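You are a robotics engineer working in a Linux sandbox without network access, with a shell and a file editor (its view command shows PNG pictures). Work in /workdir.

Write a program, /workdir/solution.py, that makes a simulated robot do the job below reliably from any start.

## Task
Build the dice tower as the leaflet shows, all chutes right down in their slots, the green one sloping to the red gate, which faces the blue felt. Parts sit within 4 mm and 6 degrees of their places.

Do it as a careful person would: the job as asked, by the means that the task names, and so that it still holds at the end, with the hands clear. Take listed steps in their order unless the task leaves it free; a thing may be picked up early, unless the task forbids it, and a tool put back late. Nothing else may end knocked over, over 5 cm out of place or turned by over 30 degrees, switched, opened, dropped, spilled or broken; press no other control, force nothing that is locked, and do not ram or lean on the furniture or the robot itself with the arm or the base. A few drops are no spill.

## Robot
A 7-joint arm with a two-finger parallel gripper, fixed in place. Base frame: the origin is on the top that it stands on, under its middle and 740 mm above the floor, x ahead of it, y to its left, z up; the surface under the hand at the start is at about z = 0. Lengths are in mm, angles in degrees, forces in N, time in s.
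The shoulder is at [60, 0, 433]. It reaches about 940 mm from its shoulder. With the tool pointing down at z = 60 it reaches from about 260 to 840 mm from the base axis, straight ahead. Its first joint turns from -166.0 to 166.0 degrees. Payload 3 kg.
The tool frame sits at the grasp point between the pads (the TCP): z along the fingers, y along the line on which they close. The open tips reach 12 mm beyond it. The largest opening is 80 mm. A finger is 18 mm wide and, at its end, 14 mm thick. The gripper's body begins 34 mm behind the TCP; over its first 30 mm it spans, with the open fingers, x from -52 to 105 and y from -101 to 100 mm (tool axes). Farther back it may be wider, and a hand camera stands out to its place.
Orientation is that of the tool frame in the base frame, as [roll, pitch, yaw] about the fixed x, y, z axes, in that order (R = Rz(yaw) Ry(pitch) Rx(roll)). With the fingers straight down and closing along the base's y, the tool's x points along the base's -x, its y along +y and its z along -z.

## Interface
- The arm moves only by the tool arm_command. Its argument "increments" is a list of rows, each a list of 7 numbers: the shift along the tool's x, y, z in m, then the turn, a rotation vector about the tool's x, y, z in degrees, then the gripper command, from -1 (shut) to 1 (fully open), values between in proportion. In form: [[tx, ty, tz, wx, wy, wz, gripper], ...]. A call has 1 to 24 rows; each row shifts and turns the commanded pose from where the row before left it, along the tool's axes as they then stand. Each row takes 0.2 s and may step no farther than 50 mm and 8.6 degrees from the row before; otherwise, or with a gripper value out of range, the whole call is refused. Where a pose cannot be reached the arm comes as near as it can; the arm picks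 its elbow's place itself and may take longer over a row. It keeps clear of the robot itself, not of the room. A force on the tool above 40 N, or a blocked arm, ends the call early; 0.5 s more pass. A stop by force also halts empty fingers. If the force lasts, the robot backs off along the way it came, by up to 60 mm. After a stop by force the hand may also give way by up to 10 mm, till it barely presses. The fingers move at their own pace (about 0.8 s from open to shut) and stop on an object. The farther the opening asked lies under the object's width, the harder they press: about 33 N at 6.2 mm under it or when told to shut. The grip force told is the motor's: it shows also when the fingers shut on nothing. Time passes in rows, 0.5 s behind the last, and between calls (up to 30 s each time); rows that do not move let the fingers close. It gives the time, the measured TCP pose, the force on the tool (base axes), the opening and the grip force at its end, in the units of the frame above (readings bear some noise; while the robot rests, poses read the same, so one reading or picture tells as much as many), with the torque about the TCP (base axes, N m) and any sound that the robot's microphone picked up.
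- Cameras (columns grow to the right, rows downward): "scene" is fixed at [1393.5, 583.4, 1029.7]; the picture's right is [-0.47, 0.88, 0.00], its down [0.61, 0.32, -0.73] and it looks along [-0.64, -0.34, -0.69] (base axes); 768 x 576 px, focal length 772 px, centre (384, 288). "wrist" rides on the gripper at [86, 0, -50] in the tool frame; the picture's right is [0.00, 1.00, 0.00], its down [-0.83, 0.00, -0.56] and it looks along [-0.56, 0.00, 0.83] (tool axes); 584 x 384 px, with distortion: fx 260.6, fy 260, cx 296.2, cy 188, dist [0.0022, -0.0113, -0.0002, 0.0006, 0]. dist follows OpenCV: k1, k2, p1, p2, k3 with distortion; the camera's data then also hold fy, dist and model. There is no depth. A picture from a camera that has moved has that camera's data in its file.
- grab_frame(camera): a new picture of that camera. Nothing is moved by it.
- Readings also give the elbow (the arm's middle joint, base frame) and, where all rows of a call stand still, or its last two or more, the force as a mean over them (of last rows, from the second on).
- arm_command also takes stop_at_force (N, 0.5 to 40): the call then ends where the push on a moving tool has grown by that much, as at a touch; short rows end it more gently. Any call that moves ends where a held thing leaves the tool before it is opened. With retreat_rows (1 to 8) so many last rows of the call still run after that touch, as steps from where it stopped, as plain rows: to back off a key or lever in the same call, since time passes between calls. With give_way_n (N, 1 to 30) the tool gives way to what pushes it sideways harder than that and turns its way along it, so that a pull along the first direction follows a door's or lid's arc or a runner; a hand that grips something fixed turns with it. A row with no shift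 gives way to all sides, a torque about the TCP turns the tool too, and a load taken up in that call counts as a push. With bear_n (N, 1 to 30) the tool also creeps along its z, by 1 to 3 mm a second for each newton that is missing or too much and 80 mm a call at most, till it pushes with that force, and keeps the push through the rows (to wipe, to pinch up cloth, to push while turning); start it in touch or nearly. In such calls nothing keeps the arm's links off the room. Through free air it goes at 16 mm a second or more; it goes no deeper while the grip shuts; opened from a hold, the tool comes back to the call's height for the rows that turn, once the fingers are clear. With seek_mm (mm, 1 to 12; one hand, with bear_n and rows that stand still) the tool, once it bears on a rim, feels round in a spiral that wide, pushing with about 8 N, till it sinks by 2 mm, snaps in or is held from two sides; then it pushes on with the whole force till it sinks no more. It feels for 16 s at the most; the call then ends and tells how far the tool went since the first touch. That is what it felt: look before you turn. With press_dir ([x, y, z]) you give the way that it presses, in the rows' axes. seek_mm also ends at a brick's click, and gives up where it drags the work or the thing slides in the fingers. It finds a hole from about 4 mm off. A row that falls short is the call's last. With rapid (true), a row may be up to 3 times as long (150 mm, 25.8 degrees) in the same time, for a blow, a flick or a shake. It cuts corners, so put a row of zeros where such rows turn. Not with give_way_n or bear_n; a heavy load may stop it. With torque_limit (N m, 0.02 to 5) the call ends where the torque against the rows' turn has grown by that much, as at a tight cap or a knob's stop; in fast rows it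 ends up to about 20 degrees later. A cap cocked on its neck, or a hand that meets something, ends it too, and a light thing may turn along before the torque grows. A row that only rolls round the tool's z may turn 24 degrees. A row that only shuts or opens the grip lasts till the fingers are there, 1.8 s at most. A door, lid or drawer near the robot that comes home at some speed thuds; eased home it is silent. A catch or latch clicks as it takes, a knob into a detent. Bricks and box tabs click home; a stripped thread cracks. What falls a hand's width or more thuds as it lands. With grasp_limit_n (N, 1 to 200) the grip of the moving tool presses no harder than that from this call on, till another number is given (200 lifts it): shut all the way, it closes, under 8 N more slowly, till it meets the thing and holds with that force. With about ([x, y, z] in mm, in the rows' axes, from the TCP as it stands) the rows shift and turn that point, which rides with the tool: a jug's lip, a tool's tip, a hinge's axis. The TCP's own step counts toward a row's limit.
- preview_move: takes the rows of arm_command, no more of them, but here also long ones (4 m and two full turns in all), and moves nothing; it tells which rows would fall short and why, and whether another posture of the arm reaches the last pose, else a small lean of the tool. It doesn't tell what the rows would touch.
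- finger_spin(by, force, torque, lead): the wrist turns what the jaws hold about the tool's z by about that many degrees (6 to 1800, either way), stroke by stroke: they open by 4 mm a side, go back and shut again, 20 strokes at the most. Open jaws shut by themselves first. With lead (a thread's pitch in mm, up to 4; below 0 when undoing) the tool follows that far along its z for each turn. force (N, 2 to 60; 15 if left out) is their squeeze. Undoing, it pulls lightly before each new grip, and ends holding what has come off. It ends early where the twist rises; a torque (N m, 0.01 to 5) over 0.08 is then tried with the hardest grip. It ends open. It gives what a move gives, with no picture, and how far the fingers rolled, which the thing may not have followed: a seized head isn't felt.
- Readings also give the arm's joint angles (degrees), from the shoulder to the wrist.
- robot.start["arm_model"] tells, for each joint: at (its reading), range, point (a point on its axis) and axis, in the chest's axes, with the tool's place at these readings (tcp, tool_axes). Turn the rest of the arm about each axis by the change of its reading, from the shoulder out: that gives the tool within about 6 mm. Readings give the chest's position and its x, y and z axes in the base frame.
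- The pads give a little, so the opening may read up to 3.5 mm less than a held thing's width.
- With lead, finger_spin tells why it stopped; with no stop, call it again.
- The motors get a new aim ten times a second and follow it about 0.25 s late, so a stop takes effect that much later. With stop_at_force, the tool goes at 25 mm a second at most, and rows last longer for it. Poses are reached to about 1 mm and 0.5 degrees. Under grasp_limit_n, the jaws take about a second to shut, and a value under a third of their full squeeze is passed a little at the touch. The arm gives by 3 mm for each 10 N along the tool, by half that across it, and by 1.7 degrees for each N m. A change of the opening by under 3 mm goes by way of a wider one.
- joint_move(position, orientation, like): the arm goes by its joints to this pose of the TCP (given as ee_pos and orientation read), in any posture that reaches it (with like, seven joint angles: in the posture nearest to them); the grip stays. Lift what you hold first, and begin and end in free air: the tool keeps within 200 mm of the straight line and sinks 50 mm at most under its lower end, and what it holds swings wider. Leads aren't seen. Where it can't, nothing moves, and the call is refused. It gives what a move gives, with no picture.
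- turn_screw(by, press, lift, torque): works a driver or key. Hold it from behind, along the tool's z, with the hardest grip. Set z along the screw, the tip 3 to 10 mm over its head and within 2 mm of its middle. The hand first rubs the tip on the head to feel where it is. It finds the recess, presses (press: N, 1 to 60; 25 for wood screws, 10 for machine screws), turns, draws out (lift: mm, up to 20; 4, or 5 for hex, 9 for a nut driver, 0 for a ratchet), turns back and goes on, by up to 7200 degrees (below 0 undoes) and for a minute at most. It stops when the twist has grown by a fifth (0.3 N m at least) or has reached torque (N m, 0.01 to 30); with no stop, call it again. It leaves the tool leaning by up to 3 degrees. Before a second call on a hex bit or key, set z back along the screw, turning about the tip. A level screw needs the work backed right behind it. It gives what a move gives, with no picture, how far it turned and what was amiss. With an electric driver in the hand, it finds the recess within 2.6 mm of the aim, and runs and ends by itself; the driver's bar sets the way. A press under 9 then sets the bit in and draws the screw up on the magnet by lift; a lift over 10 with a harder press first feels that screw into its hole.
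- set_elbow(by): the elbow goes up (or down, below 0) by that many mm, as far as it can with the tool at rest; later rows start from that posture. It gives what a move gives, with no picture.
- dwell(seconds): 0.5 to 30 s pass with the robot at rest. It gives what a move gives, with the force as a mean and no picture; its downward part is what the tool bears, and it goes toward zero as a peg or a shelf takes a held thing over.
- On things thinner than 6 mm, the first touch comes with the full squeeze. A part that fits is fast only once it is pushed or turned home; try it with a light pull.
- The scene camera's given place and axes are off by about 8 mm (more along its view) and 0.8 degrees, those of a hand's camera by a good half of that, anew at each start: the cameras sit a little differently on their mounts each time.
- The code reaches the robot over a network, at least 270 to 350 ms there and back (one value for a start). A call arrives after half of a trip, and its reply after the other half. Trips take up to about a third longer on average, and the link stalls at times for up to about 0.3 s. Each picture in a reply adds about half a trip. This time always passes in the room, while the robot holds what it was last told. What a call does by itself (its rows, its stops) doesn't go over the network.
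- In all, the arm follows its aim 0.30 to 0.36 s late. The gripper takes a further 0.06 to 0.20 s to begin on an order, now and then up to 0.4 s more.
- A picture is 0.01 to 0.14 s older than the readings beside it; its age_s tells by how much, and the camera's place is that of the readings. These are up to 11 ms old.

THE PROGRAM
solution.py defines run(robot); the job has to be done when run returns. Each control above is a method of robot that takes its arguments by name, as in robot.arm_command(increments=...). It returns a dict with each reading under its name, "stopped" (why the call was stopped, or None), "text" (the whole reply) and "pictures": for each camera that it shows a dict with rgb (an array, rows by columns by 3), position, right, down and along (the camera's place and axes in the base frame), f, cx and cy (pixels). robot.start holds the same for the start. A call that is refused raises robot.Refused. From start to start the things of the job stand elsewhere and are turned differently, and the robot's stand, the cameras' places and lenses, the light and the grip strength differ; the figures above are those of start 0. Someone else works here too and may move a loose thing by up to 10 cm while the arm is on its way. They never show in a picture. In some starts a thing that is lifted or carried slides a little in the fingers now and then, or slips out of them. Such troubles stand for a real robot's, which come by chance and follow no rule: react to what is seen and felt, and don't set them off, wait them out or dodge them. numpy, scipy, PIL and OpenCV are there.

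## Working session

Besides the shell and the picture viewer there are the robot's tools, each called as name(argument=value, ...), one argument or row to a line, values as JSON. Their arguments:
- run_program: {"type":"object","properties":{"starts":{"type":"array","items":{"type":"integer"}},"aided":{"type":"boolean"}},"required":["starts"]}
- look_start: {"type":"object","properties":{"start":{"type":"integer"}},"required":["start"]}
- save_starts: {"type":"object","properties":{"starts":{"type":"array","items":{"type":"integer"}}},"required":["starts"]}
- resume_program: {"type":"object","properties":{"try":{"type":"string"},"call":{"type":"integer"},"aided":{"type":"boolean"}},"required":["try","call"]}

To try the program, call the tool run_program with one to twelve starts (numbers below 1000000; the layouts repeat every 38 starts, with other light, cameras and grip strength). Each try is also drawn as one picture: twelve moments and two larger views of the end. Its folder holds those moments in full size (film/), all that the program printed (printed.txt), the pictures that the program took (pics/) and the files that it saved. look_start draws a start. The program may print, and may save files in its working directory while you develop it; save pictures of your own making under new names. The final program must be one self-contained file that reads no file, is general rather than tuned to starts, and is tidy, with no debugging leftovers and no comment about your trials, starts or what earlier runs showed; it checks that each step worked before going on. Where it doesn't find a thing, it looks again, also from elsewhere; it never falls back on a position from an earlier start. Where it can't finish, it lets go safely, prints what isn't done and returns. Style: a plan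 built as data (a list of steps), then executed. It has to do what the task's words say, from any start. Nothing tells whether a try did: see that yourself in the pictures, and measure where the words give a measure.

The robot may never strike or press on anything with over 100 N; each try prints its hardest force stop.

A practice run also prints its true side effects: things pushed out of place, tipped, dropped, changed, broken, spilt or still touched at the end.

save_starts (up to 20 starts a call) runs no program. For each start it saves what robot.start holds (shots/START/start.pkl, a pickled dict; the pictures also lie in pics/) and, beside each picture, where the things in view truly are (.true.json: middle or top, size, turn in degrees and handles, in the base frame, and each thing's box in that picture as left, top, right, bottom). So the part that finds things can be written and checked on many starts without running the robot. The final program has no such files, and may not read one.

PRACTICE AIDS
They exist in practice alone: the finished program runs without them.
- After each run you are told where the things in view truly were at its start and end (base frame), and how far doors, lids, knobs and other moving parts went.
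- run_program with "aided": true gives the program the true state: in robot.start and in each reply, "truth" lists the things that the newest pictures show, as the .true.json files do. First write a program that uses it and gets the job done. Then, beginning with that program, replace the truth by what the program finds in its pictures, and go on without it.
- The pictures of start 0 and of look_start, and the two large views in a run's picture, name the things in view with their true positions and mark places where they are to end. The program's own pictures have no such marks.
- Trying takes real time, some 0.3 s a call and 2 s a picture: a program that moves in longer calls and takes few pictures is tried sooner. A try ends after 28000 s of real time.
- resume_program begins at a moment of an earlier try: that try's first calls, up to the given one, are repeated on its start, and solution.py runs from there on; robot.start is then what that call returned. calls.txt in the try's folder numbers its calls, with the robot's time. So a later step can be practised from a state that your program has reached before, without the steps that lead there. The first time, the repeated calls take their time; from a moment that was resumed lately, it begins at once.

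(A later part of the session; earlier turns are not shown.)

```bash
cd /workdir; for s in 0 3 5; do echo "=== $s"; cut -c1-190 runs/013_start$s/trace.txt | grep -v "pic .* wrist" | tail -14; done; echo; cut -c1-190 runs/013_start1/trace.txt | grep -v "pic .* wrist"; head -c 1500 runs/013_start1/stops.txt
```

```text
=== 0
[70]   fit 24 second side wall  pics [18] q 0.85 n 223 [ 0.41 -0.26  0.01  0.05  0.03 -0.69] [0.18 0.26 0.1  0.12 0.07 0.27]
[70] grip second side wall [  0.     0.   161.38   0.    10.     0.  ] 0.11 [ -44.24    3.74   -1.29  155.61 -152.67  -22.45 -113.  ]
[71]   hop [   1.2  -31.6  -48.   149.6 -115.1   32.5 -134.5] [ 399.2 -367.3  452.7] 0.10 165.90
[72]   hop [ -32.1    3.7  -14.   156.1 -150.3  -22.5 -116. ] [ 278.9 -118.1  214.3] 0.10 168.40
[75]   fit 25 second side wall  pics [19] q 0.81 n 153 [-0.12 -0.52  0.   -0.01 -0.01  0.82] [0.32 0.19 0.1  0.08 0.09 0.15]
[75]   fit 26 second side wall  pics [18 19] q 0.81 n 373 [ 0.35  0.08 -0.08  0.02  0.   -0.05] [0.17 0.16 0.08 0.07 0.07 0.14]
[80] closed 4.60
[81] in hand [ 0.78 -0.91  0.15  0.03  0.04 -0.17]
[84]   TRUTH held slotted side wall err(tool) [ 0.8  -0.69 -0.37] tilt 0 est 0.22 yaw -137.00 est -137.42
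[84]   fit 27 second side wall held pics [21] q 0.74 n 102 [-0.6   0.25  3.74 -0.08  0.9  -0.16] [1.24 0.13 1.51 0.09 0.51 0.25]
[85]   hop [ -47.9    4.3  -25.3  126.5 -138.7  -15.6 -130.9] [ 296.  -467.   359.8] 4.60 193.10
[86] STOP joint_move the arm was blocked (forearm on something outside); the comm [3.20 -0.10 0.50] [0.02 0.12 -0.12]
[86]   hop [ -58.1    5.4  -27.1  111.8 -133.8  -13.4 -135.8] [ 210.2 -598.7  475.8] 4.60 194.80
[86] TROUBLE Trouble('the arm was stopped (the arm was blocked (forearm on something outside); the commanded pose is now the measured one)')
=== 3
[1] ==== step 0 find the kit t 1.20 cpu 1.68
[1] pic 1 scene
[3] STOP joint_move the arm was blocked (upper arm on something outside); the co [-0.90 0.10 0.40] [-0.05 -0.02 0.02]
[3]   hop [-78.5 -43.9  13.3 127.7  10.1  94.6 -17.3] [ 236.6 -263.6  627.6] 80.10 6.50
[3] TROUBLE Trouble('the arm was stopped (the arm was blocked (upper arm on something outside); the commanded pose is now the measured one)')
=== 5
[68]   fit 24 second side wall  pics [18] q 0.36 n 210 [ 0.15  2.79  0.01  0.02 -0.03  0.08] [0.19 0.52 0.1  0.18 0.08 0.87]
[68]   fit 25 second side wall  pics [18] q 0.69 n 207 [-0.16 -0.41 -0.    0.03  0.05  0.18] [0.19 0.34 0.1  0.15 0.08 0.57]
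[68] grip second side wall [  0.   0. 160.   0.  -0.   0.] 0.00 [  82.11  -11.29 -117.27  151.43  156.03  -25.24  -69.  ]
[69]   hop [  54.7  -26.7  -95.1  132.2   -1.2   39.9 -118.3] [ 491.  -317.7  344.8] 0.10 165.80
[70]   hop [  74.6    6.7  -99.8  106.2   68.2   12.4 -108.8] [ 676.8 -300.3  691.1] 0.10 168.70
[71]   hop [  79.1   -2.2 -109.4  128.7  112.8   -6.3  -89.6] [ 492.5 -369.3  406.4] 0.10 171.00
[72]   hop [  77.6  -12.7 -111.4  152.3  151.4  -25.6  -63.4] [ 250.9 -174.1  212.9] 0.10 173.10
[75]   fit 26 second side wall  pics [19] q 0.73 n 142 [ 0.17 -0.28  0.    0.    0.   -0.04] [0.32 0.24 0.1  0.08 0.09 0.23]
[75]   fit 27 second side wall  pics [18 19] q 0.70 n 349 [-0.21  0.05 -0.05  0.    0.01  0.04] [0.18 0.21 0.09 0.08 0.07 0.21]
[80] closed 4.50
[81] in hand [ 1.08 -0.09 -1.61  0.01  0.17 -0.05]
[84]   TRUTH held slotted side wall err(tool) [-0.87 -0.39  0.61] tilt 0 est 0.13 yaw -125.00 est -124.76
[84]   fit 28 second side wall held pics [21] q 0.73 n 146 [-0.22  0.23  0.13 -0.05 -0.26 -0.04] [0.82 0.11 0.79 0.08 0.38 0.14]
[85] TROUBLE Trouble('the arm found no way (it found no way there; nothing moved)')

[1] ==== step 0 find the kit t 1.20 cpu 1.56
[1] pic 1 scene
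[3]   hop [ 44.1 -43.9  -2.8 126.8  -2.   96.9   2.5] [292.5 190.2 639.9] 79.90 6.40
[5] pic 2 scene
[5] spot leaflet 0.81
[5] spot base 1.00
[5] spot chute tray 0.99
[5] spot wall tray 1.00
[6] ==== step 1 measure the camera's mount t 14.10 cpu 6.48
[7]   hop [  1.4   1.7  34.9 131.   -1.   66.7   1. ] [419.3 262.4 324.5] 79.90 16.70
[9] spot base 0.94
[9]   fit 1 base  pics [3] q 0.68 n 179 [ 1.1  -1.55  0.   -0.   -0.   -0.02] [0.24 0.19 0.   0.   0.   0.19]
[10]   hop [ 18.4  41.4  14.6 109.6 -11.4  60.2   7.9] [486.5 272.9 106.8] 79.90 22.20
[13]   hop [ 10.2  29.   17.6 137.3 -41.6  19.4 -47.4] [456.1 253.1 114.3] 79.90 26.50
[16]   hop [ 34.8  27.   -0.8 139.2  17.8  15.1  64.3] [456.6 253.6 114.4] 79.90 32.10
[19]   hop [ 53.2  28.8 -16.5 150.1  -4.4  -9.6  36.1] [429.5 249.7 110.2] 79.90 35.90
[21]   fit 2 base  pics [4] q 0.67 n 288 [ 1.76  0.23  6.02 -0.33  0.47 -0.18] [0.07 0.09 0.13 0.22 0.11 0.07]
[21]   fit 3 base  pics [5] q 0.67 n 279 [-2.02 -0.71  4.34 -0.03 -0.38 -0.01] [0.11 0.11 0.15 0.24 0.1  0.08]
[21]   fit 4 base  pics [6] q 0.71 n 233 [ 5.72 -0.38  4.77  0.15  0.12 -0.06] [0.16 0.1  0.2  0.28 0.14 0.08]
[21]   fit 5 base  pics [7] q 0.68 n 335 [ 3.84  3.41  3.   -0.09 -0.2   0.03] [0.1  0.13 0.1  0.1  0.1  0.09]
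[21]   fit 6 base  pics [4] q 0.63 n 276 [ 0. -0.  0. -0.  0. -0.] [0. 0. 0. 0. 0. 0.]
[21]   fit 7 base  pics [5] q 0.65 n 279 [-0. -0. -0. -0. -0.  0.] [0. 0. 0. 0. 0. 0.]
[21]   fit 8 base  pics [6] q 0.69 n 232 [-0.  0.  0.  0.  0.  0.] [0. 0. 0. 0. 0. 0.]
[21]   fit 9 base  pics [7] q 0.67 n 335 [ 0. -0. -0.  0. -0.  0.] [0. 0. 0. 0. 0. 0.]
[21] calibrate [0.63 0.65 0.69 0.67] [-0.28  1.8   5.94  0.19  0.12 -0.31]
[22]   hop [ 38.9 -17.9 -30.3 131.   -7.2  83.7   7.4] [451.8  40.7 442. ] 79.90 46.60
[24] spot leaflet 0.79
[24]   fit 10 leaflet  pics [8] q 0.49 n 105 [-0.06 -3.25 -0.   -0.   -0.    1.25] [0.7  0.28 0.   0.   0.   0.15]
[25]   hop [ 81.8 -17.1  -5.5 151.7  -1.9  64.6   1.7] [139.2 322.6 323.6] 79.90 51.60
[27] spot wall tray 0.94
[27]   fit 11 wall tray  pics [9] q 0.63 n 147 [-3.77  2.95  0.    0.    0.    5.37] [0.24 0.23 0.   0.   0.   0.13]
[28]   hop [ 38.   33.6 -17.1  89.4  10.3  64.6  -6.1] [675.6 275.1 306.6] 79.90 57.40
[30] spot chute tray 0.96
[30]   fit 12 chute tray  pics [10] q 0.63 n 184 [10.14  0.48  0.    0.    0.   -2.63] [0.22 0.21 0.   0.   0.   0.13]
[30] spot crown 0.78
[31] ==== step 2 stand the first side wall t 63.20 cpu 19.05
[32]   hop [ 23.1  38.7  -1.1  63.7   8.3  56.6 -36.3] [803.9 323.9 465. ] 79.90 67.20
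[33]   hop [ 21.1  60.1   5.6  59.3   7.1  51.9 -54.5] [786.8 357.4 215.1] 79.90 68.90
[35]   fit 13 first side wall  pics [11] q 0.78 n 243 [-3.63  0.06  0.02  0.03 -0.06  0.56] [0.21 0.27 0.1  0.11 0.08 0.28]
[35]   fit 14 first side wall  pics [11] q 0.52 n 252 [3.93 0.6  0.01 0.03 0.05 0.49] [0.23 0.36 0.1  0.13 0.08 0.32]
[35] grip first side wall [  0.     0.   162.35  31.26  -0.   177.27] 0.33 [ 49.06  69.96 -37.92  55.04  41.14  45.84  -5.  ]
[36]   hop [ 32.8  54.3 -16.9  50.4  25.5  46.9 -23.8] [854.4 370.2 410.4] 79.90 75.70
[37]   hop [ 47.8  68.8 -34.9  55.6  37.9  44.7  -4.4] [802.9 402.7 215.9] 79.90 77.30
[40]   fit 15 first side wall  pics [12] q 0.68 n 137 [-0.   -0.97  0.   -0.02  0.   -0.58] [0.37 0.24 0.1  0.08 0.09 0.2 ]
[40]   fit 16 first side wall  pics [11 12] q 0.73 n 379 [-0.45  0.2  -0.06  0.02 -0.06 -0.33] [0.17 0.18 0.08 0.07 0.07 0.14]
[45] closed 4.90
[46] in hand [ 0.02  0.31 -0.65  0.08  0.02  0.05]
[49]   TRUTH held slotted side wall err(tool) [0.59 0.22 0.18] tilt 0 est 0.12 yaw -161.00 est -161.39
[49]   fit 17 first side wall held pics [14] q 0.87 n 100 [ 2.04 -0.46  1.62 -0.03  0.2  -0.22] [0.36 0.14 0.21 0.07 0.18 0.25]
[50]   hop [ 85.8  57.8 -61.3  75.7  43.3  37.7  28.3] [658.9 570.6 406.1] 4.90 99.70
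[51]   hop [119.5  47.6 -75.1 144.9  47.8  36.7  63.2] [445.9 213.6 214.8] 4.90 102.80
[53]   TRUTH held slotted side wall err(tool) [-0.2  -0.61  0.02] tilt 0 est 0.16 yaw 122.00 est 122.08
[53]   fit 18 first side wall held pics [15] q 0.86 n 100 [ 1.02 -0.45  0.66 -0.06 -0.06 -0.22] [0.38 0.13 0.23 0.07 0.18 0.25]
[53]   fit 19 base  pics [15] q 0.65 n 100 [-0.45 -0.75  0.    0.   -0.    0.08] [0.18 0.15 0.   0.   0.   0.28]
[56]   TRUTH held slotted side wall err(tool) [ 0.64 -0.68 -0.18] tilt 0 est 0.16 yaw 122.00 est 122.09
[56]   fit 20 first side wall held pics [16] q 0.81 n 100 [ 0.96 -0.41  0.55 -0.15 -0.03 -0.2 ] [0.38 0.14 0.21 0.07 0.2  0.25]
[56]   fit 21 base  pics [16] q 0.70 n 115 [-0.1   0.38  0.    0.   -0.   -0.02] [0.12 0.14 0.   0.   0.   0.24]
[57] STOP arm_command stopped in row 24: the force on the tool changed by as much  [-1.00 -1.10 1.10] [-0.06 0.00 0.02]
[57] feel True [0. 0.] 1.05 [ 0.32 -0.13  1.05 -0.09  0.18  0.06]
[62] STOP arm_command stopped in row 9: the force on the tool changed by as much a [0.10 0.10 0.30] [-0.01 -0.01 0.00]
[62] press True 1.14
[64]   fit 22 first side wall  pics [17] q 0.77 n 126 [ 0.01 -0.07  0.27  0.01  0.06  0.04] [0.45 0.26 0.83 0.09 0.25 0.23]
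[65] ==== step 3 stand the second side wall t 132.20 cpu 28.26
[66]   hop [ 47.8  70.2 -39.3  50.8  27.4  61.7  57.3] [785.4 361.8 215.2] 0.00 136.10
[68]   fit 23 second side wall  pics [18] q 0.53 n 207 [-4.22 -1.1  -0.    0.03 -0.02 -0.79] [0.27 0.39 0.1  0.13 0.08 0.32]
[68]   fit 24 second side wall  pics [18] q 0.84 n 206 [ 3.89  1.59  0.01 -0.    0.05 -0.96] [0.19 0.26 0.1  0.13 0.08 0.26]
[68] grip second side wall [  0.     0.   162.35   0.   -20.     0.  ] 0.37 [  6.82  64.84  29.17  60.21 -38.79  42.91  23.  ]
[69]   hop [ 35.   52.6  16.1  43.8 -24.1  54.6  51.8] [716.9 573.  475.5] 0.00 143.10
[70]   hop [  6.9  64.7  28.8  60.4 -38.4  42.6  23.1] [825.1 338.  215.6] 0.00 145.00
[73]   fit 25 second side wall  pics [19] q 0.75 n 150 [-0.05 -0.08  0.    0.13 -0.01  0.82] [0.34 0.16 0.1  0.07 0.09 0.13]
[73]   fit 26 second side wall  pics [18 19] q 0.78 n 366 [ 0.19  0.18 -0.08  0.06  0.04 -0.16] [0.17 0.14 0.08 0.06 0.07 0.12]
[78] closed 4.40
[79] in hand [ 0.48  0.19  0.37 -0.07  0.05  0.05]
[82]   TRUTH held slotted side wall err(tool) [-0.05 -0.22 -0.53] tilt 0 est 0.24 yaw 19.00 est 18.61
[82]   fit 27 second side wall held pics [21] q 0.86 n 110 [-2.81  0.43  0.93  0.05 -0.8  -0.23] [0.43 0.14 0.19 0.06 0.22 0.25]
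[83]   hop [ -9.7  35.4  63.3  64.7 -35.7  57.8   3.3] [725.1 402.2 676.5] 4.40 167.60
[84]   hop [-53.3  60.4  74.6 131.1 -54.2  49.3 -64.5] [498.9 245.9 215.8] 4.40 170.60
[86]   TRUTH held slotted side wall err(tool) [-0.34  0.87 -0.12] tilt 0 est 0.17 yaw 122.00 est 121.87
[86]   fit 28 second side wall held pics [22] q 0.88 n 108 [-1.9   0.42  0.29  0.14 -0.4  -0.22] [0.46 0.14 0.19 0.06 0.21 0.26]
[86]   fit 29 base  pics [22] q 0.68 n 160 [ 0.61  0.57  0.    0.   -0.    0.07] [0.14 0.21 0.   0.   0.   0.16]
[89]   TRUTH held slotted side wall err(tool) [0.04 0.76 0.3 ] tilt 0 est 0.18 yaw 122.00 est 121.88
[89]   fit 30 second side wall held pics [23] q 0.79 n 104 [-0.93  0.45  1.02  0.06  1.18 -0.21] [0.55 0.14 0.24 0.07 0.26 0.27]
[89]   fit 31 base  pics [23] q 0.66 n 182 [ 0.05  0.26  0.    0.   -0.   -0.18] [0.13 0.16 0.   0.   0.   0.13]
[90] STOP arm_command stopped in row 24: the force on the tool changed by as much  [-0.10 -0.10 1.00] [-0.05 0.05 0.01]
[90] feel True [0. 0.] 1.23 [ 0.05 -0.58  1.23  0.09 -0.05 -0.03]
[95] STOP arm_command stopped in row 8: the force on the tool changed by as much a [0.10 0.70 0.80] [0.00 -0.02 0.02]
[95] press True 1.24
[97]   fit 32 second side wall  pics [24] q 0.79 n 108 [-0.18  0.24  0.36  0.01 -0.03  0.07] [0.43 0.31 0.85 0.11 0.24 0.21]
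[98] ==== step 4 slide in the green chute t 200.60 cpu 35.45
[99]   hop [-22.4  68.4  47.9  86.8 -49.9  41.1 -34.8] [738.2 225.4 116. ] 0.00 203.30
[101]   fit 33 green chute  pics [25] q 0.65 n 165 [-4.24  0.18 -0.03 -0.11 -0.04  0.62] [0.14 0.24 0.1  0.18 0.09 0.22]
[101] TROUBLE Trouble('no grip on the green chute is within reach')
time: 115.3
ee_pos: [446.3, 213.7, 170.8]
orientation: [179.9, 20.2, 122.1]
ft_force: [-1.0, -1.1, 1.1]
wrist_torque: [-0.06, 0.0, 0.02]
grip_width: 4.9
gripper_force: 21.8
joint angles: [112.1, 48.8, -65.0, 143.4, 52.7, 31.1, 61.7]
elbow: [30.3, 269.7, 615.2]
joints allow a turn about the tool's z of: [70.0, -340.0]
chest position: [-0.3, 0.1, 433.0]
chest axes: [[1.0, 0.0, 0.0], [0.0, 1.0, 0.0], [0.0, 0.0, 1.0]]
stopped in row 24: the force on the tool changed by as much as was asked; the commanded pose now lies on the row's line, as far along as the tool got

time: 127.4
ee_pos: [449.0, 210.7, 197.5]
orientation: [179.9, 20.2, 122.1]
ft_force: [0.1, 0.1, 0.3]
wrist_torque: [-0.01, -0.01, 0.0]
grip_width: 0.0
gripper_force: 17.3
joint angles: [115.7, 47.1, -70.7, 144.5, 48.8, 33.5, 62.7]
elbow: [22.8, 258.0, 625.9]
joints allow a turn about the tool's z of: [70.0, -330.0]
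chest position: [-0.3, 0.1, 433.0]
chest axes: [[1.0, 0.0, 0.0], [0.0, 1.0, 0.0], [0.0, 0.0, 1.0]]
stopped in row 9: the force on the tool changed by as much as was asked; the commanded pose now lies on the row's line, as far along as the tool got

time: 183.7
ee_pos: [498.5, 246.7, 172.1]
orientation: [179.9, 20.1, -58.1]
ft_force: [-0.1, -0.1, 1.0]
wrist_torque: [-0.05, 0.05, 0.01]
grip_width: 4.4
gripper_force: 22.3
joint angles: [-49.3, 62.0, 68.0, 129.9, -57.9, 45.2, -64.0]
elbow: [311.2, -174.4, 556.7]
joints allow a turn about the tool's z of: [240.0, -150.0]
chest position: [-0.3, 0.1, 433.0]
chest
```

View /workdir/runs/013_start3/film.png

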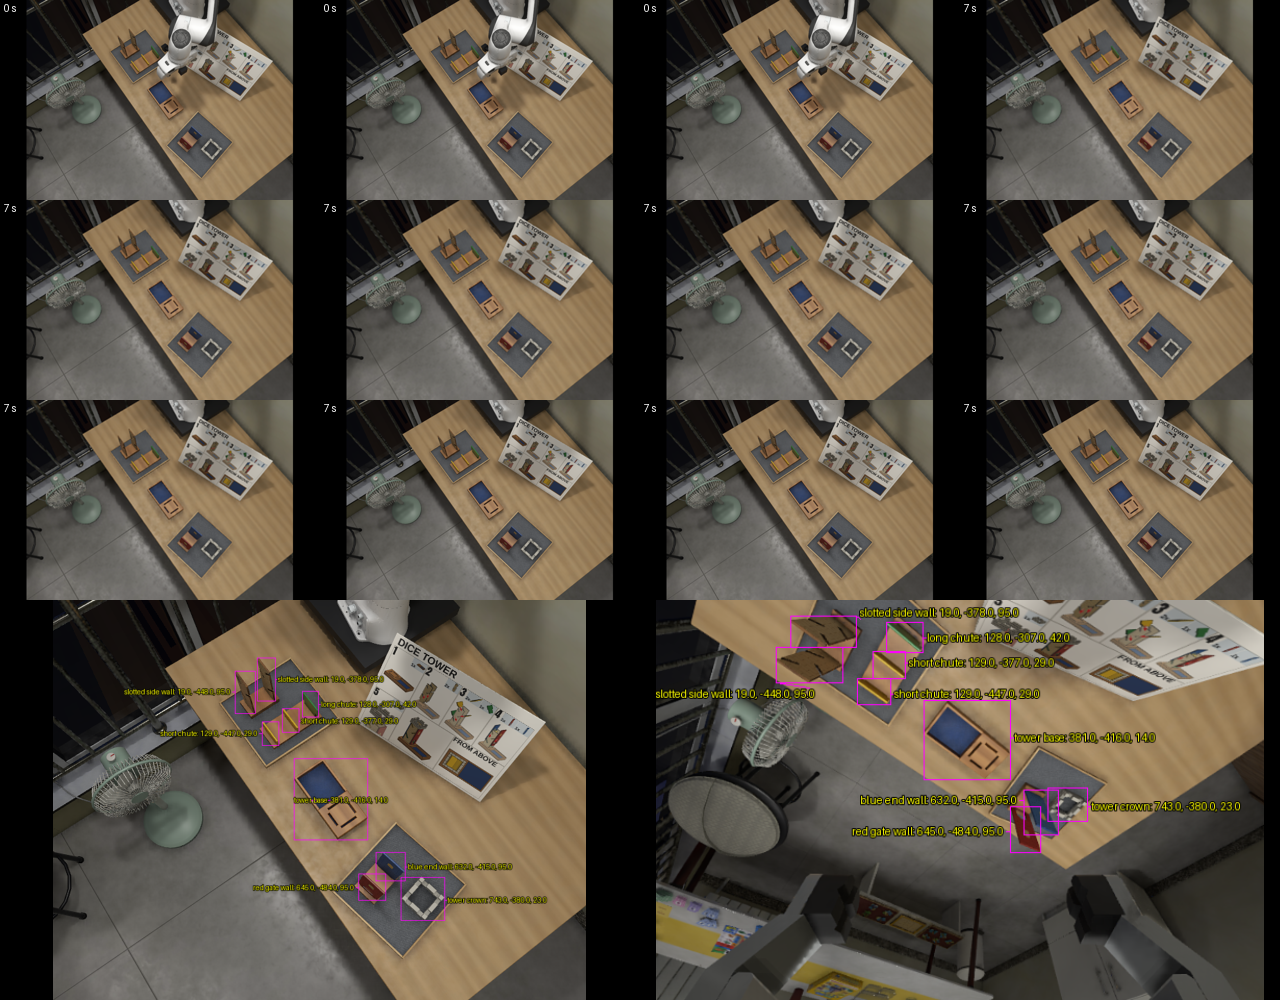

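View /workdir/runs/013_start0/film.png

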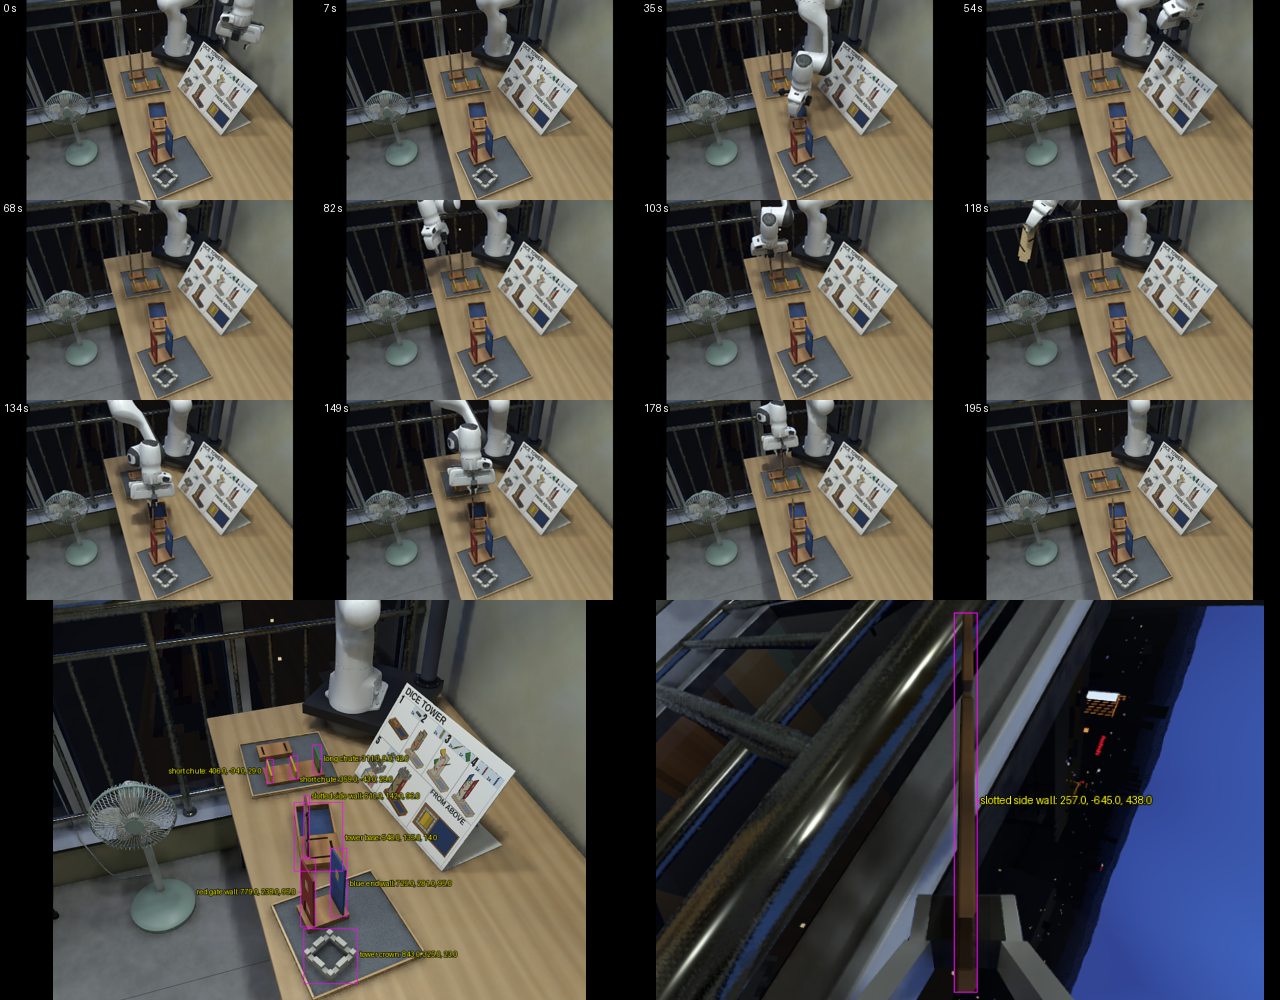

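```bash
cd /workdir && ls && wc -l src/*.py && cat src/a_geom.py src/b_kin.py src/c_plan.py
```

```text
ba.py
ba2.py
ba3.py
cal1.py
cal2.py
col.py
cr.py
dev.py
dev_tail.py
exp1.py
fit0.py
he13.npy
he24.npy
k.py
lib0.py
mk.sh
mont.py
pics
reach.py
runs
shots
show.py
solution.py
src
src_v1
start0
t_spot.py
util.py
v
wf.py
   92 src/a_geom.py
  107 src/b_kin.py
  128 src/c_plan.py
  150 src/d_kit.py
  367 src/e_vision.py
   82 src/f_hand.py
  242 src/g_room.py
  304 src/h_build.py
 1472 total
"""Builds the dice tower: side walls, three chutes, end walls, crown.

Lengths are in mm, angles in degrees, forces in N. Poses are 4 x 4 matrices in the base frame.
"""
import itertools
from collections import namedtuple

import cv2
import numpy as np
from scipy.optimize import least_squares
from scipy.spatial.transform import Rotation

# ------------------------------------------------------------------------------------ poses

X, Y, Z = np.eye(3)


def shift(x=0.0, y=0.0, z=0.0):
    pose = np.eye(4)
    pose[:3, 3] = x, y, z
    return pose


def spin(axis, angle):
    """Rotation matrices about a coordinate axis (0, 1 or 2), for any array of angles."""
    angle = np.radians(angle)
    out = np.zeros(np.shape(angle) + (3, 3))
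    i, j = (axis + 1) % 3, (axis + 2) % 3
    out[..., axis, axis] = 1
    out[..., i, i] = out[..., j, j] = np.cos(angle)
    out[..., j, i] = np.sin(angle)
    out[..., i, j] = -np.sin(angle)
    return out


def frame(rotation, position=(0, 0, 0)):
    pose = np.eye(4)
    pose[:3, :3], pose[:3, 3] = rotation, position
    return pose


def rx(angle):
    return frame(spin(0, angle))


def ry(angle):
    return frame(spin(1, angle))


def rz(angle):
    return frame(spin(2, angle))


def inv(pose):
    return frame(pose[:3, :3].T, -pose[:3, :3].T @ pose[:3, 3])


def apply(pose, points):
    return np.asarray(points, float) @ pose[:3, :3].T + pose[:3, 3]


def twist(vector):
    """The pose of a shift (first three numbers) and a rotation vector (last three)."""
    return frame(Rotation.from_rotvec(vector[3:], degrees=True).as_matrix(), vector[:3])


def untwist(pose):
    return np.r_[pose[:3, 3], Rotation.from_matrix(pose[:3, :3]).as_rotvec(degrees=True)]


def gap(a, b):
    """Distance and angle between two poses."""
    d = untwist(inv(a) @ b)
    return np.linalg.norm(d[:3]), np.linalg.norm(d[3:])


def between(a, b, share):
    return a @ twist(untwist(inv(a) @ b) * share)


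def heading(vector):
    return np.degrees(np.arctan2(vector[1], vector[0]))


def wrap(angle):
    return (angle + 180) % 360 - 180


def unit(vector):
    return vector / np.maximum(np.linalg.norm(vector, axis=-1, keepdims=True), 1e-9)


# ---------------------------------------------------------------------------------- the arm

SHOULDER = np.array([60.0, 0.0, 433.0])
UPPER_ARM = np.array([82.5, 0.0, 316.0])
FOREARM = np.array([-82.5, 0.0, 384.0])
WRIST_TO_TCP = np.array([-88.0, 0.0, 207.0])
JOINT_AXES = (2, 1, 2, 1, 2, 1, 2)
LOW = np.array([-164.0, -99, -164, 27, -164, -33, -209])
HIGH = np.array([164.0, 99, 164, 174, 164, 179, 119])

# Balls (x, y, z, radius) that cover the links, each in the frame of its link.
UPPER_BALLS = np.array([[0, 0, 130, 66], [10, 0, 210, 66], [82, 55, 316, 62], [82, -55, 316, 62]], float)
ELBOW_BALLS = np.array([[-60, 0, 70, 64], [-82, 0, 140, 60]], float)
FORE_BALLS = np.array([[0, 40, -170, 50], [0, 78, -90, 42], [0, 75, 0, 54], [0, 0, 0, 56]], float)
WRIST_BALLS = np.array([[-88, 0, 35, 48], [-88, 0, -5, 50], [-88, 0, -45, 48], [-44, 0, 0, 50]], float)
HAND_BALLS = np.array(
    [[0, y, z, r] for y in range(-84, 85, 21) for z, r in ((-53, 19), (-75, 22), (-98, 24))]
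    + [[-41, y, z, 13] for y in (-7, 7) for z in (-57, -77)]
    + [[92, 0, -66, 20], [65, 0, -85, 10], [42, 0, -93, 10], [0, 0, -137, 47],
       [-18, -68, -137, 26], [18, -68, -137, 26], [0, 75, -127, 14]], float)


def chain(q):
    """Rotation and origin of the upper arm, forearm, wrist, tool and elbow for joint angles (n, 7)."""
    turns = [spin(axis, q[:, i]) for i, axis in enumerate(JOINT_AXES)]
    upper = turns[0] @ turns[1] @ turns[2]
    fore = upper @ turns[3]
    wrist = fore @ turns[4] @ turns[5]
    elbow_at = SHOULDER + upper @ UPPER_ARM
    wrist_at = elbow_at + fore @ FOREARM
    return ((upper, np.broadcast_to(SHOULDER, elbow_at.shape)), (fore @ turns[4], wrist_at),
            (wrist, wrist_at), (wrist @ turns[6], wrist_at + wrist @ WRIST_TO_TCP), (fore, elbow_at))


def tool_pose(q):
    rotation, position = chain(np.array([q], float))[3]
    return frame(rotation[0], position[0])


def postures(pose, step=4.0):
    """Joint angles (n, 7) that reach a tool pose, sampled along the last joint."""
    q7 = np.arange(LOW[6], HIGH[6], step)
    wrist = pose[:3, :3] @ spin(2, -q7)
    back = np.einsum("nji,nj->ni", wrist, SHOULDER - pose[:3, 3] + wrist @ WRIST_TO_TCP)
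    a, b = np.linalg.norm(UPPER_ARM), np.linalg.norm(FOREARM)
    cosine = ((back ** 2).sum(1) - a * a - b * b) / (2 * a * b)
    bend = np.degrees(np.arctan2(UPPER_ARM[0], UPPER_ARM[2]) - np.arctan2(FOREARM[0], FOREARM[2]))
    q4 = bend + np.degrees(np.arccos(np.clip(cosine, -1, 1)))
    u = -FOREARM - spin(1, -q4) @ UPPER_ARM
    sine = -back[:, 1] / u[:, 0]
    keep = (np.abs(cosine) < 1) & (np.abs(sine) < 1)
    q7, q4, wrist, back, u, sine = (v[keep] for v in (q7, q4, wrist, back, u, sine))
    found = []
    for q5 in (np.degrees(np.arcsin(sine)), wrap(180 - np.degrees(np.arcsin(sine)))):
        q6 = np.degrees(np.arctan2(u[:, 0] * np.cos(np.radians(q5)), u[:, 2]) - np.arctan2(back[:, 0], back[:, 2]))
        q6 = wrap(q6 - 73) + 73
        upper = wrist @ spin(1, -q6) @ spin(2, -q5) @ spin(1, -q4)
        q1 = np.degrees(np.arctan2(upper[:, 1, 2], upper[:, 0, 2]))
        q2 = np.degrees(np.arccos(np.clip(upper[:, 2, 2], -1, 1)))
        q3 = np.degrees(np.arctan2(upper[:, 2, 1], -upper[:, 2, 0]))
        found.append(np.stack([q1, q2, q3, q4, q5, q6, q7], 1))
        found.append(np.stack([wrap(q1 + 180), -q2, wrap(q3 + 180), q4, q5, q6, q7], 1))
    found = np.concatenate(found)
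    return found[joint_room(found) > 0]


def joint_room(q):
    return np.minimum(q - LOW, HIGH - q).min(-1)


def track(q, pose, rounds=6):
    """Moves postures (n, 7) to a nearby tool pose by the least joint motion; also tells which arrive."""
    q = np.array(q, float)
    for _ in range(rounds):
        rotation, at = np.broadcast_to(np.eye(3), (len(q), 3, 3)), np.broadcast_to(SHOULDER, (len(q), 3))
        axes, points = [], []
        for i, axis in enumerate(JOINT_AXES):
            axes.append(rotation[:, :, axis])
            points.append(at)
            rotation = rotation @ spin(axis, q[:, i])
            at = at + rotation @ {2: UPPER_ARM, 3: FOREARM, 5: WRIST_TO_TCP}.get(i, np.zeros(3))
        axes, points = np.stack(axes, 2), np.stack(points, 2)
        jacobian = np.concatenate([np.cross(axes, at[:, :, None] - points, axis=1) / 300, axes], 1)
        miss = np.concatenate([(pose[:3, 3] - at) / 300,
                               Rotation.from_matrix(pose[:3, :3] @ rotation.transpose(0, 2, 1)).as_rotvec()], 1)
        if np.abs(miss).max() < 1e-3:
            break
        gain = np.linalg.solve(jacobian @ jacobian.transpose(0, 2, 1) + 1e-4 * np.eye(6), miss[..., None])
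        q += np.clip(np.degrees((jacobian.transpose(0, 2, 1) @ gain)[..., 0]), -20, 20)
    return q, np.abs(miss).max(1) < 4e-3


def place_balls(link, balls):
    rotation, at = link
    return np.einsum("nij,kj->nki", rotation, balls[:, :3]) + at[:, None]


def box_clearance(centres, radii, boxes):
    """Least distance of balls (n, k, 3) from boxes, each a pose and half sizes."""
    least = np.full(len(centres), 500.0)
    for pose, half in boxes:
        beyond = np.abs((centres - pose[:3, 3]) @ pose[:3, :3]) - half
        distance = np.linalg.norm(np.maximum(beyond, 0), axis=2) + np.minimum(beyond.max(2), 0)
        least = np.minimum(least, (distance - radii).min(1))
    return least


# ------------------------------------------------------------------------- motion planning

TABLE = (shift(0, 0, -500), np.array([3000.0, 3000, 500]))
STAND = [(shift(-30, 45, 50), np.array([175.0, 175, 50])), (shift(-160, 175, 800), np.array([45.0, 45, 800]))]
COLUMN = (shift(45, 0, 250), np.array([85.0, 75, 250]))
NO_LOAD = np.zeros((0, 4))


def finger_balls(opening):
    return np.array([[0, side * (opening / 2 + out), z, radius] for side in (-1, 1)
                     for out, z, radius in ((7, 2, 10), (14, -14, 11), (18, -28, 11))], float)


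def clearance(q, boxes, load=NO_LOAD, hand_credit=0.0):
    """Least room between the surroundings and the arm with its load, for postures (n, 7)."""
    upper, fore, wrist, tool, elbow = chain(q)
    hand = np.concatenate([HAND_BALLS, load])
    arm = np.concatenate([place_balls(upper, UPPER_BALLS), place_balls(elbow, ELBOW_BALLS),
                          place_balls(fore, FORE_BALLS)], 1)
    end = np.concatenate([place_balls(wrist, WRIST_BALLS), place_balls(tool, hand)], 1)
    arm_radii = np.r_[UPPER_BALLS[:, 3], ELBOW_BALLS[:, 3], FORE_BALLS[:, 3]]
    end_radii = np.r_[WRIST_BALLS[:, 3], hand[:, 3] - hand_credit]
    fixed = [TABLE] + STAND
    own = np.linalg.norm(end[:, len(WRIST_BALLS):, None] - arm[:, None, :-2], axis=3)
    behind = np.hypot(*(elbow[1] - SHOULDER)[:, :2].T) * (np.einsum(
        "ni,ni->n", (elbow[1] - SHOULDER)[:, :2], (tool[1] - SHOULDER)[:, :2]) < 0)
    return np.min([box_clearance(arm, arm_radii, boxes + fixed),
                   box_clearance(end, end_radii, boxes + fixed + [COLUMN]),
                   (own - hand[:, 3, None] - arm_radii[:-2]).min((1, 2)) + 15,
                   290 - behind, elbow[1][:, 2] - 330], 0)


def subdivide(path, mm, degrees):
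    """The poses along a path at steps no larger than those given, without the first."""
    out = []
    for a, b in zip(path, path[1:]):
        distance, angle = gap(a, b)
        count = max(1, int(np.ceil(max(distance / mm, angle / degrees))))
        out += [between(a, b, (i + 1) / count) for i in range(count)]
    return out


def rate(q, path, boxes, load=NO_LOAD):
    """How comfortably postures (n, 7) at a path's start get along it: 1 is easy, below 0 is not at all."""
    ease = np.ones(len(q))
    for pose in [path[0]] + subdivide(path, 35, 10):
        live = ease > -0.5
        if not live.any():
            break
        q = q.copy()
        moved, arrived = track(q[live], pose)
        arrived &= np.abs(moved - q[live]).max(1) < 30
        q[live] = moved
        here = np.minimum((joint_room(moved) - 3) / 22, (clearance(moved, boxes, load, 8) - 10) / 20)
        ease[live] = np.minimum(ease[live], np.where(arrived, here, -1))
    return ease


def usable_postures(path, boxes, load=NO_LOAD, step=4.0):
    """The postures in which a path can be begun, and the ease of each."""
    q = postures(path[0], step)
    ease = rate(q, path, boxes, load)
    return q[ease > 0], ease[ease > 0]


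def worth(ease):
    """Ease counts for much where it is scarce, and for little where there is enough."""
    return np.minimum(ease, 0.55) + 0.2 * ease


def best_posture(paths, boxes, near, load=NO_LOAD, step=4.0):
    """Of some paths, the handiest one from a given posture: its worth, its index and the posture to begin it in."""
    options = [(-np.inf, None, None)]
    for index, path in enumerate(paths):
        q, ease = usable_postures(path, boxes, load, step)
        options += zip(worth(ease) - np.linalg.norm(q - near, axis=1) / 900, itertools.repeat(index), q)
    return max(options, key=lambda option: option[0])


def leg_room(starts, ends, boxes, load, count=16):
    """Least clearance on straight joint paths; near its ends a path may be as tight as they are."""
    starts, ends = np.broadcast_arrays(np.atleast_2d(starts), np.atleast_2d(ends))
    share = np.linspace(0, 1, count)
    room = np.concatenate([
        clearance((a[:, None] + (b - a)[:, None] * share[:, None]).reshape(-1, 7), boxes, load).reshape(-1, count)
        for a, b in ((starts[i:i + 40], ends[i:i + 40]) for i in range(0, len(starts), 40))])
    return room


def route(start, goal, boxes, load, margin=30.0):
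    """Postures that lead from one posture to another by straight joint paths, or None."""
    wanted = np.minimum(margin, clearance(np.array([start, goal]), boxes, load) - 3)
    rng = np.random.default_rng(0)

    def clear(a, b, need_a, need_b, count):
        share = np.linspace(0, 1, count)
        need = np.minimum(margin, np.minimum(need_a + 150 * share, need_b + 150 * (1 - share)))
        return (leg_room(a, b, boxes, load, count) >= need).all(1)

    if clear(start, goal, *wanted, 60)[0]:
        return [goal]
    for spread in (12, 25, 40, 60):
        vias = start + (goal - start) * rng.uniform(0, 1, (240, 1)) + rng.normal(0, spread, (240, 7))
        vias = vias[joint_room(vias) > 5]
        vias = vias[clearance(vias, boxes, load) > margin]
        if not len(vias):
            continue
        out, back = vias[clear(start, vias, wanted[0], margin, 14)], vias[clear(vias, goal, margin, wanted[1], 14)]
        pairs = sorted(itertools.product(out, back), key=lambda p: sum(
            np.linalg.norm(d) for d in (p[0] - start, 1.3 * (p[1] - p[0]), goal - p[1])))
        for a, b in pairs[:40]:
            if (clear(start, a, wanted[0], margin, 50)[0] and clear(a, b, margin, margin, 50)[0]
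                    and clear(b, goal, margin, wanted[1], 50)[0]):
                return [a, goal] if np.array_equal(a, b) else [a, b, goal]
    return None


def short_legs(start, goal):
    """Splits a straight joint path till the tool stays close to a straight line on each piece."""
    share = np.linspace(0, 1, 15)[:, None]
    at = chain(start + (goal - start) * share)[3][1]
    bow = np.linalg.norm(at - at[0] - (at[-1] - at[0]) * share, axis=1).max()
    if bow < 130 and at[:, 2].min() > min(at[0, 2], at[-1, 2]) - 25:
        return [goal]
    middle = (start + goal) / 2
    return short_legs(start, middle) + short_legs(middle, goal)
```

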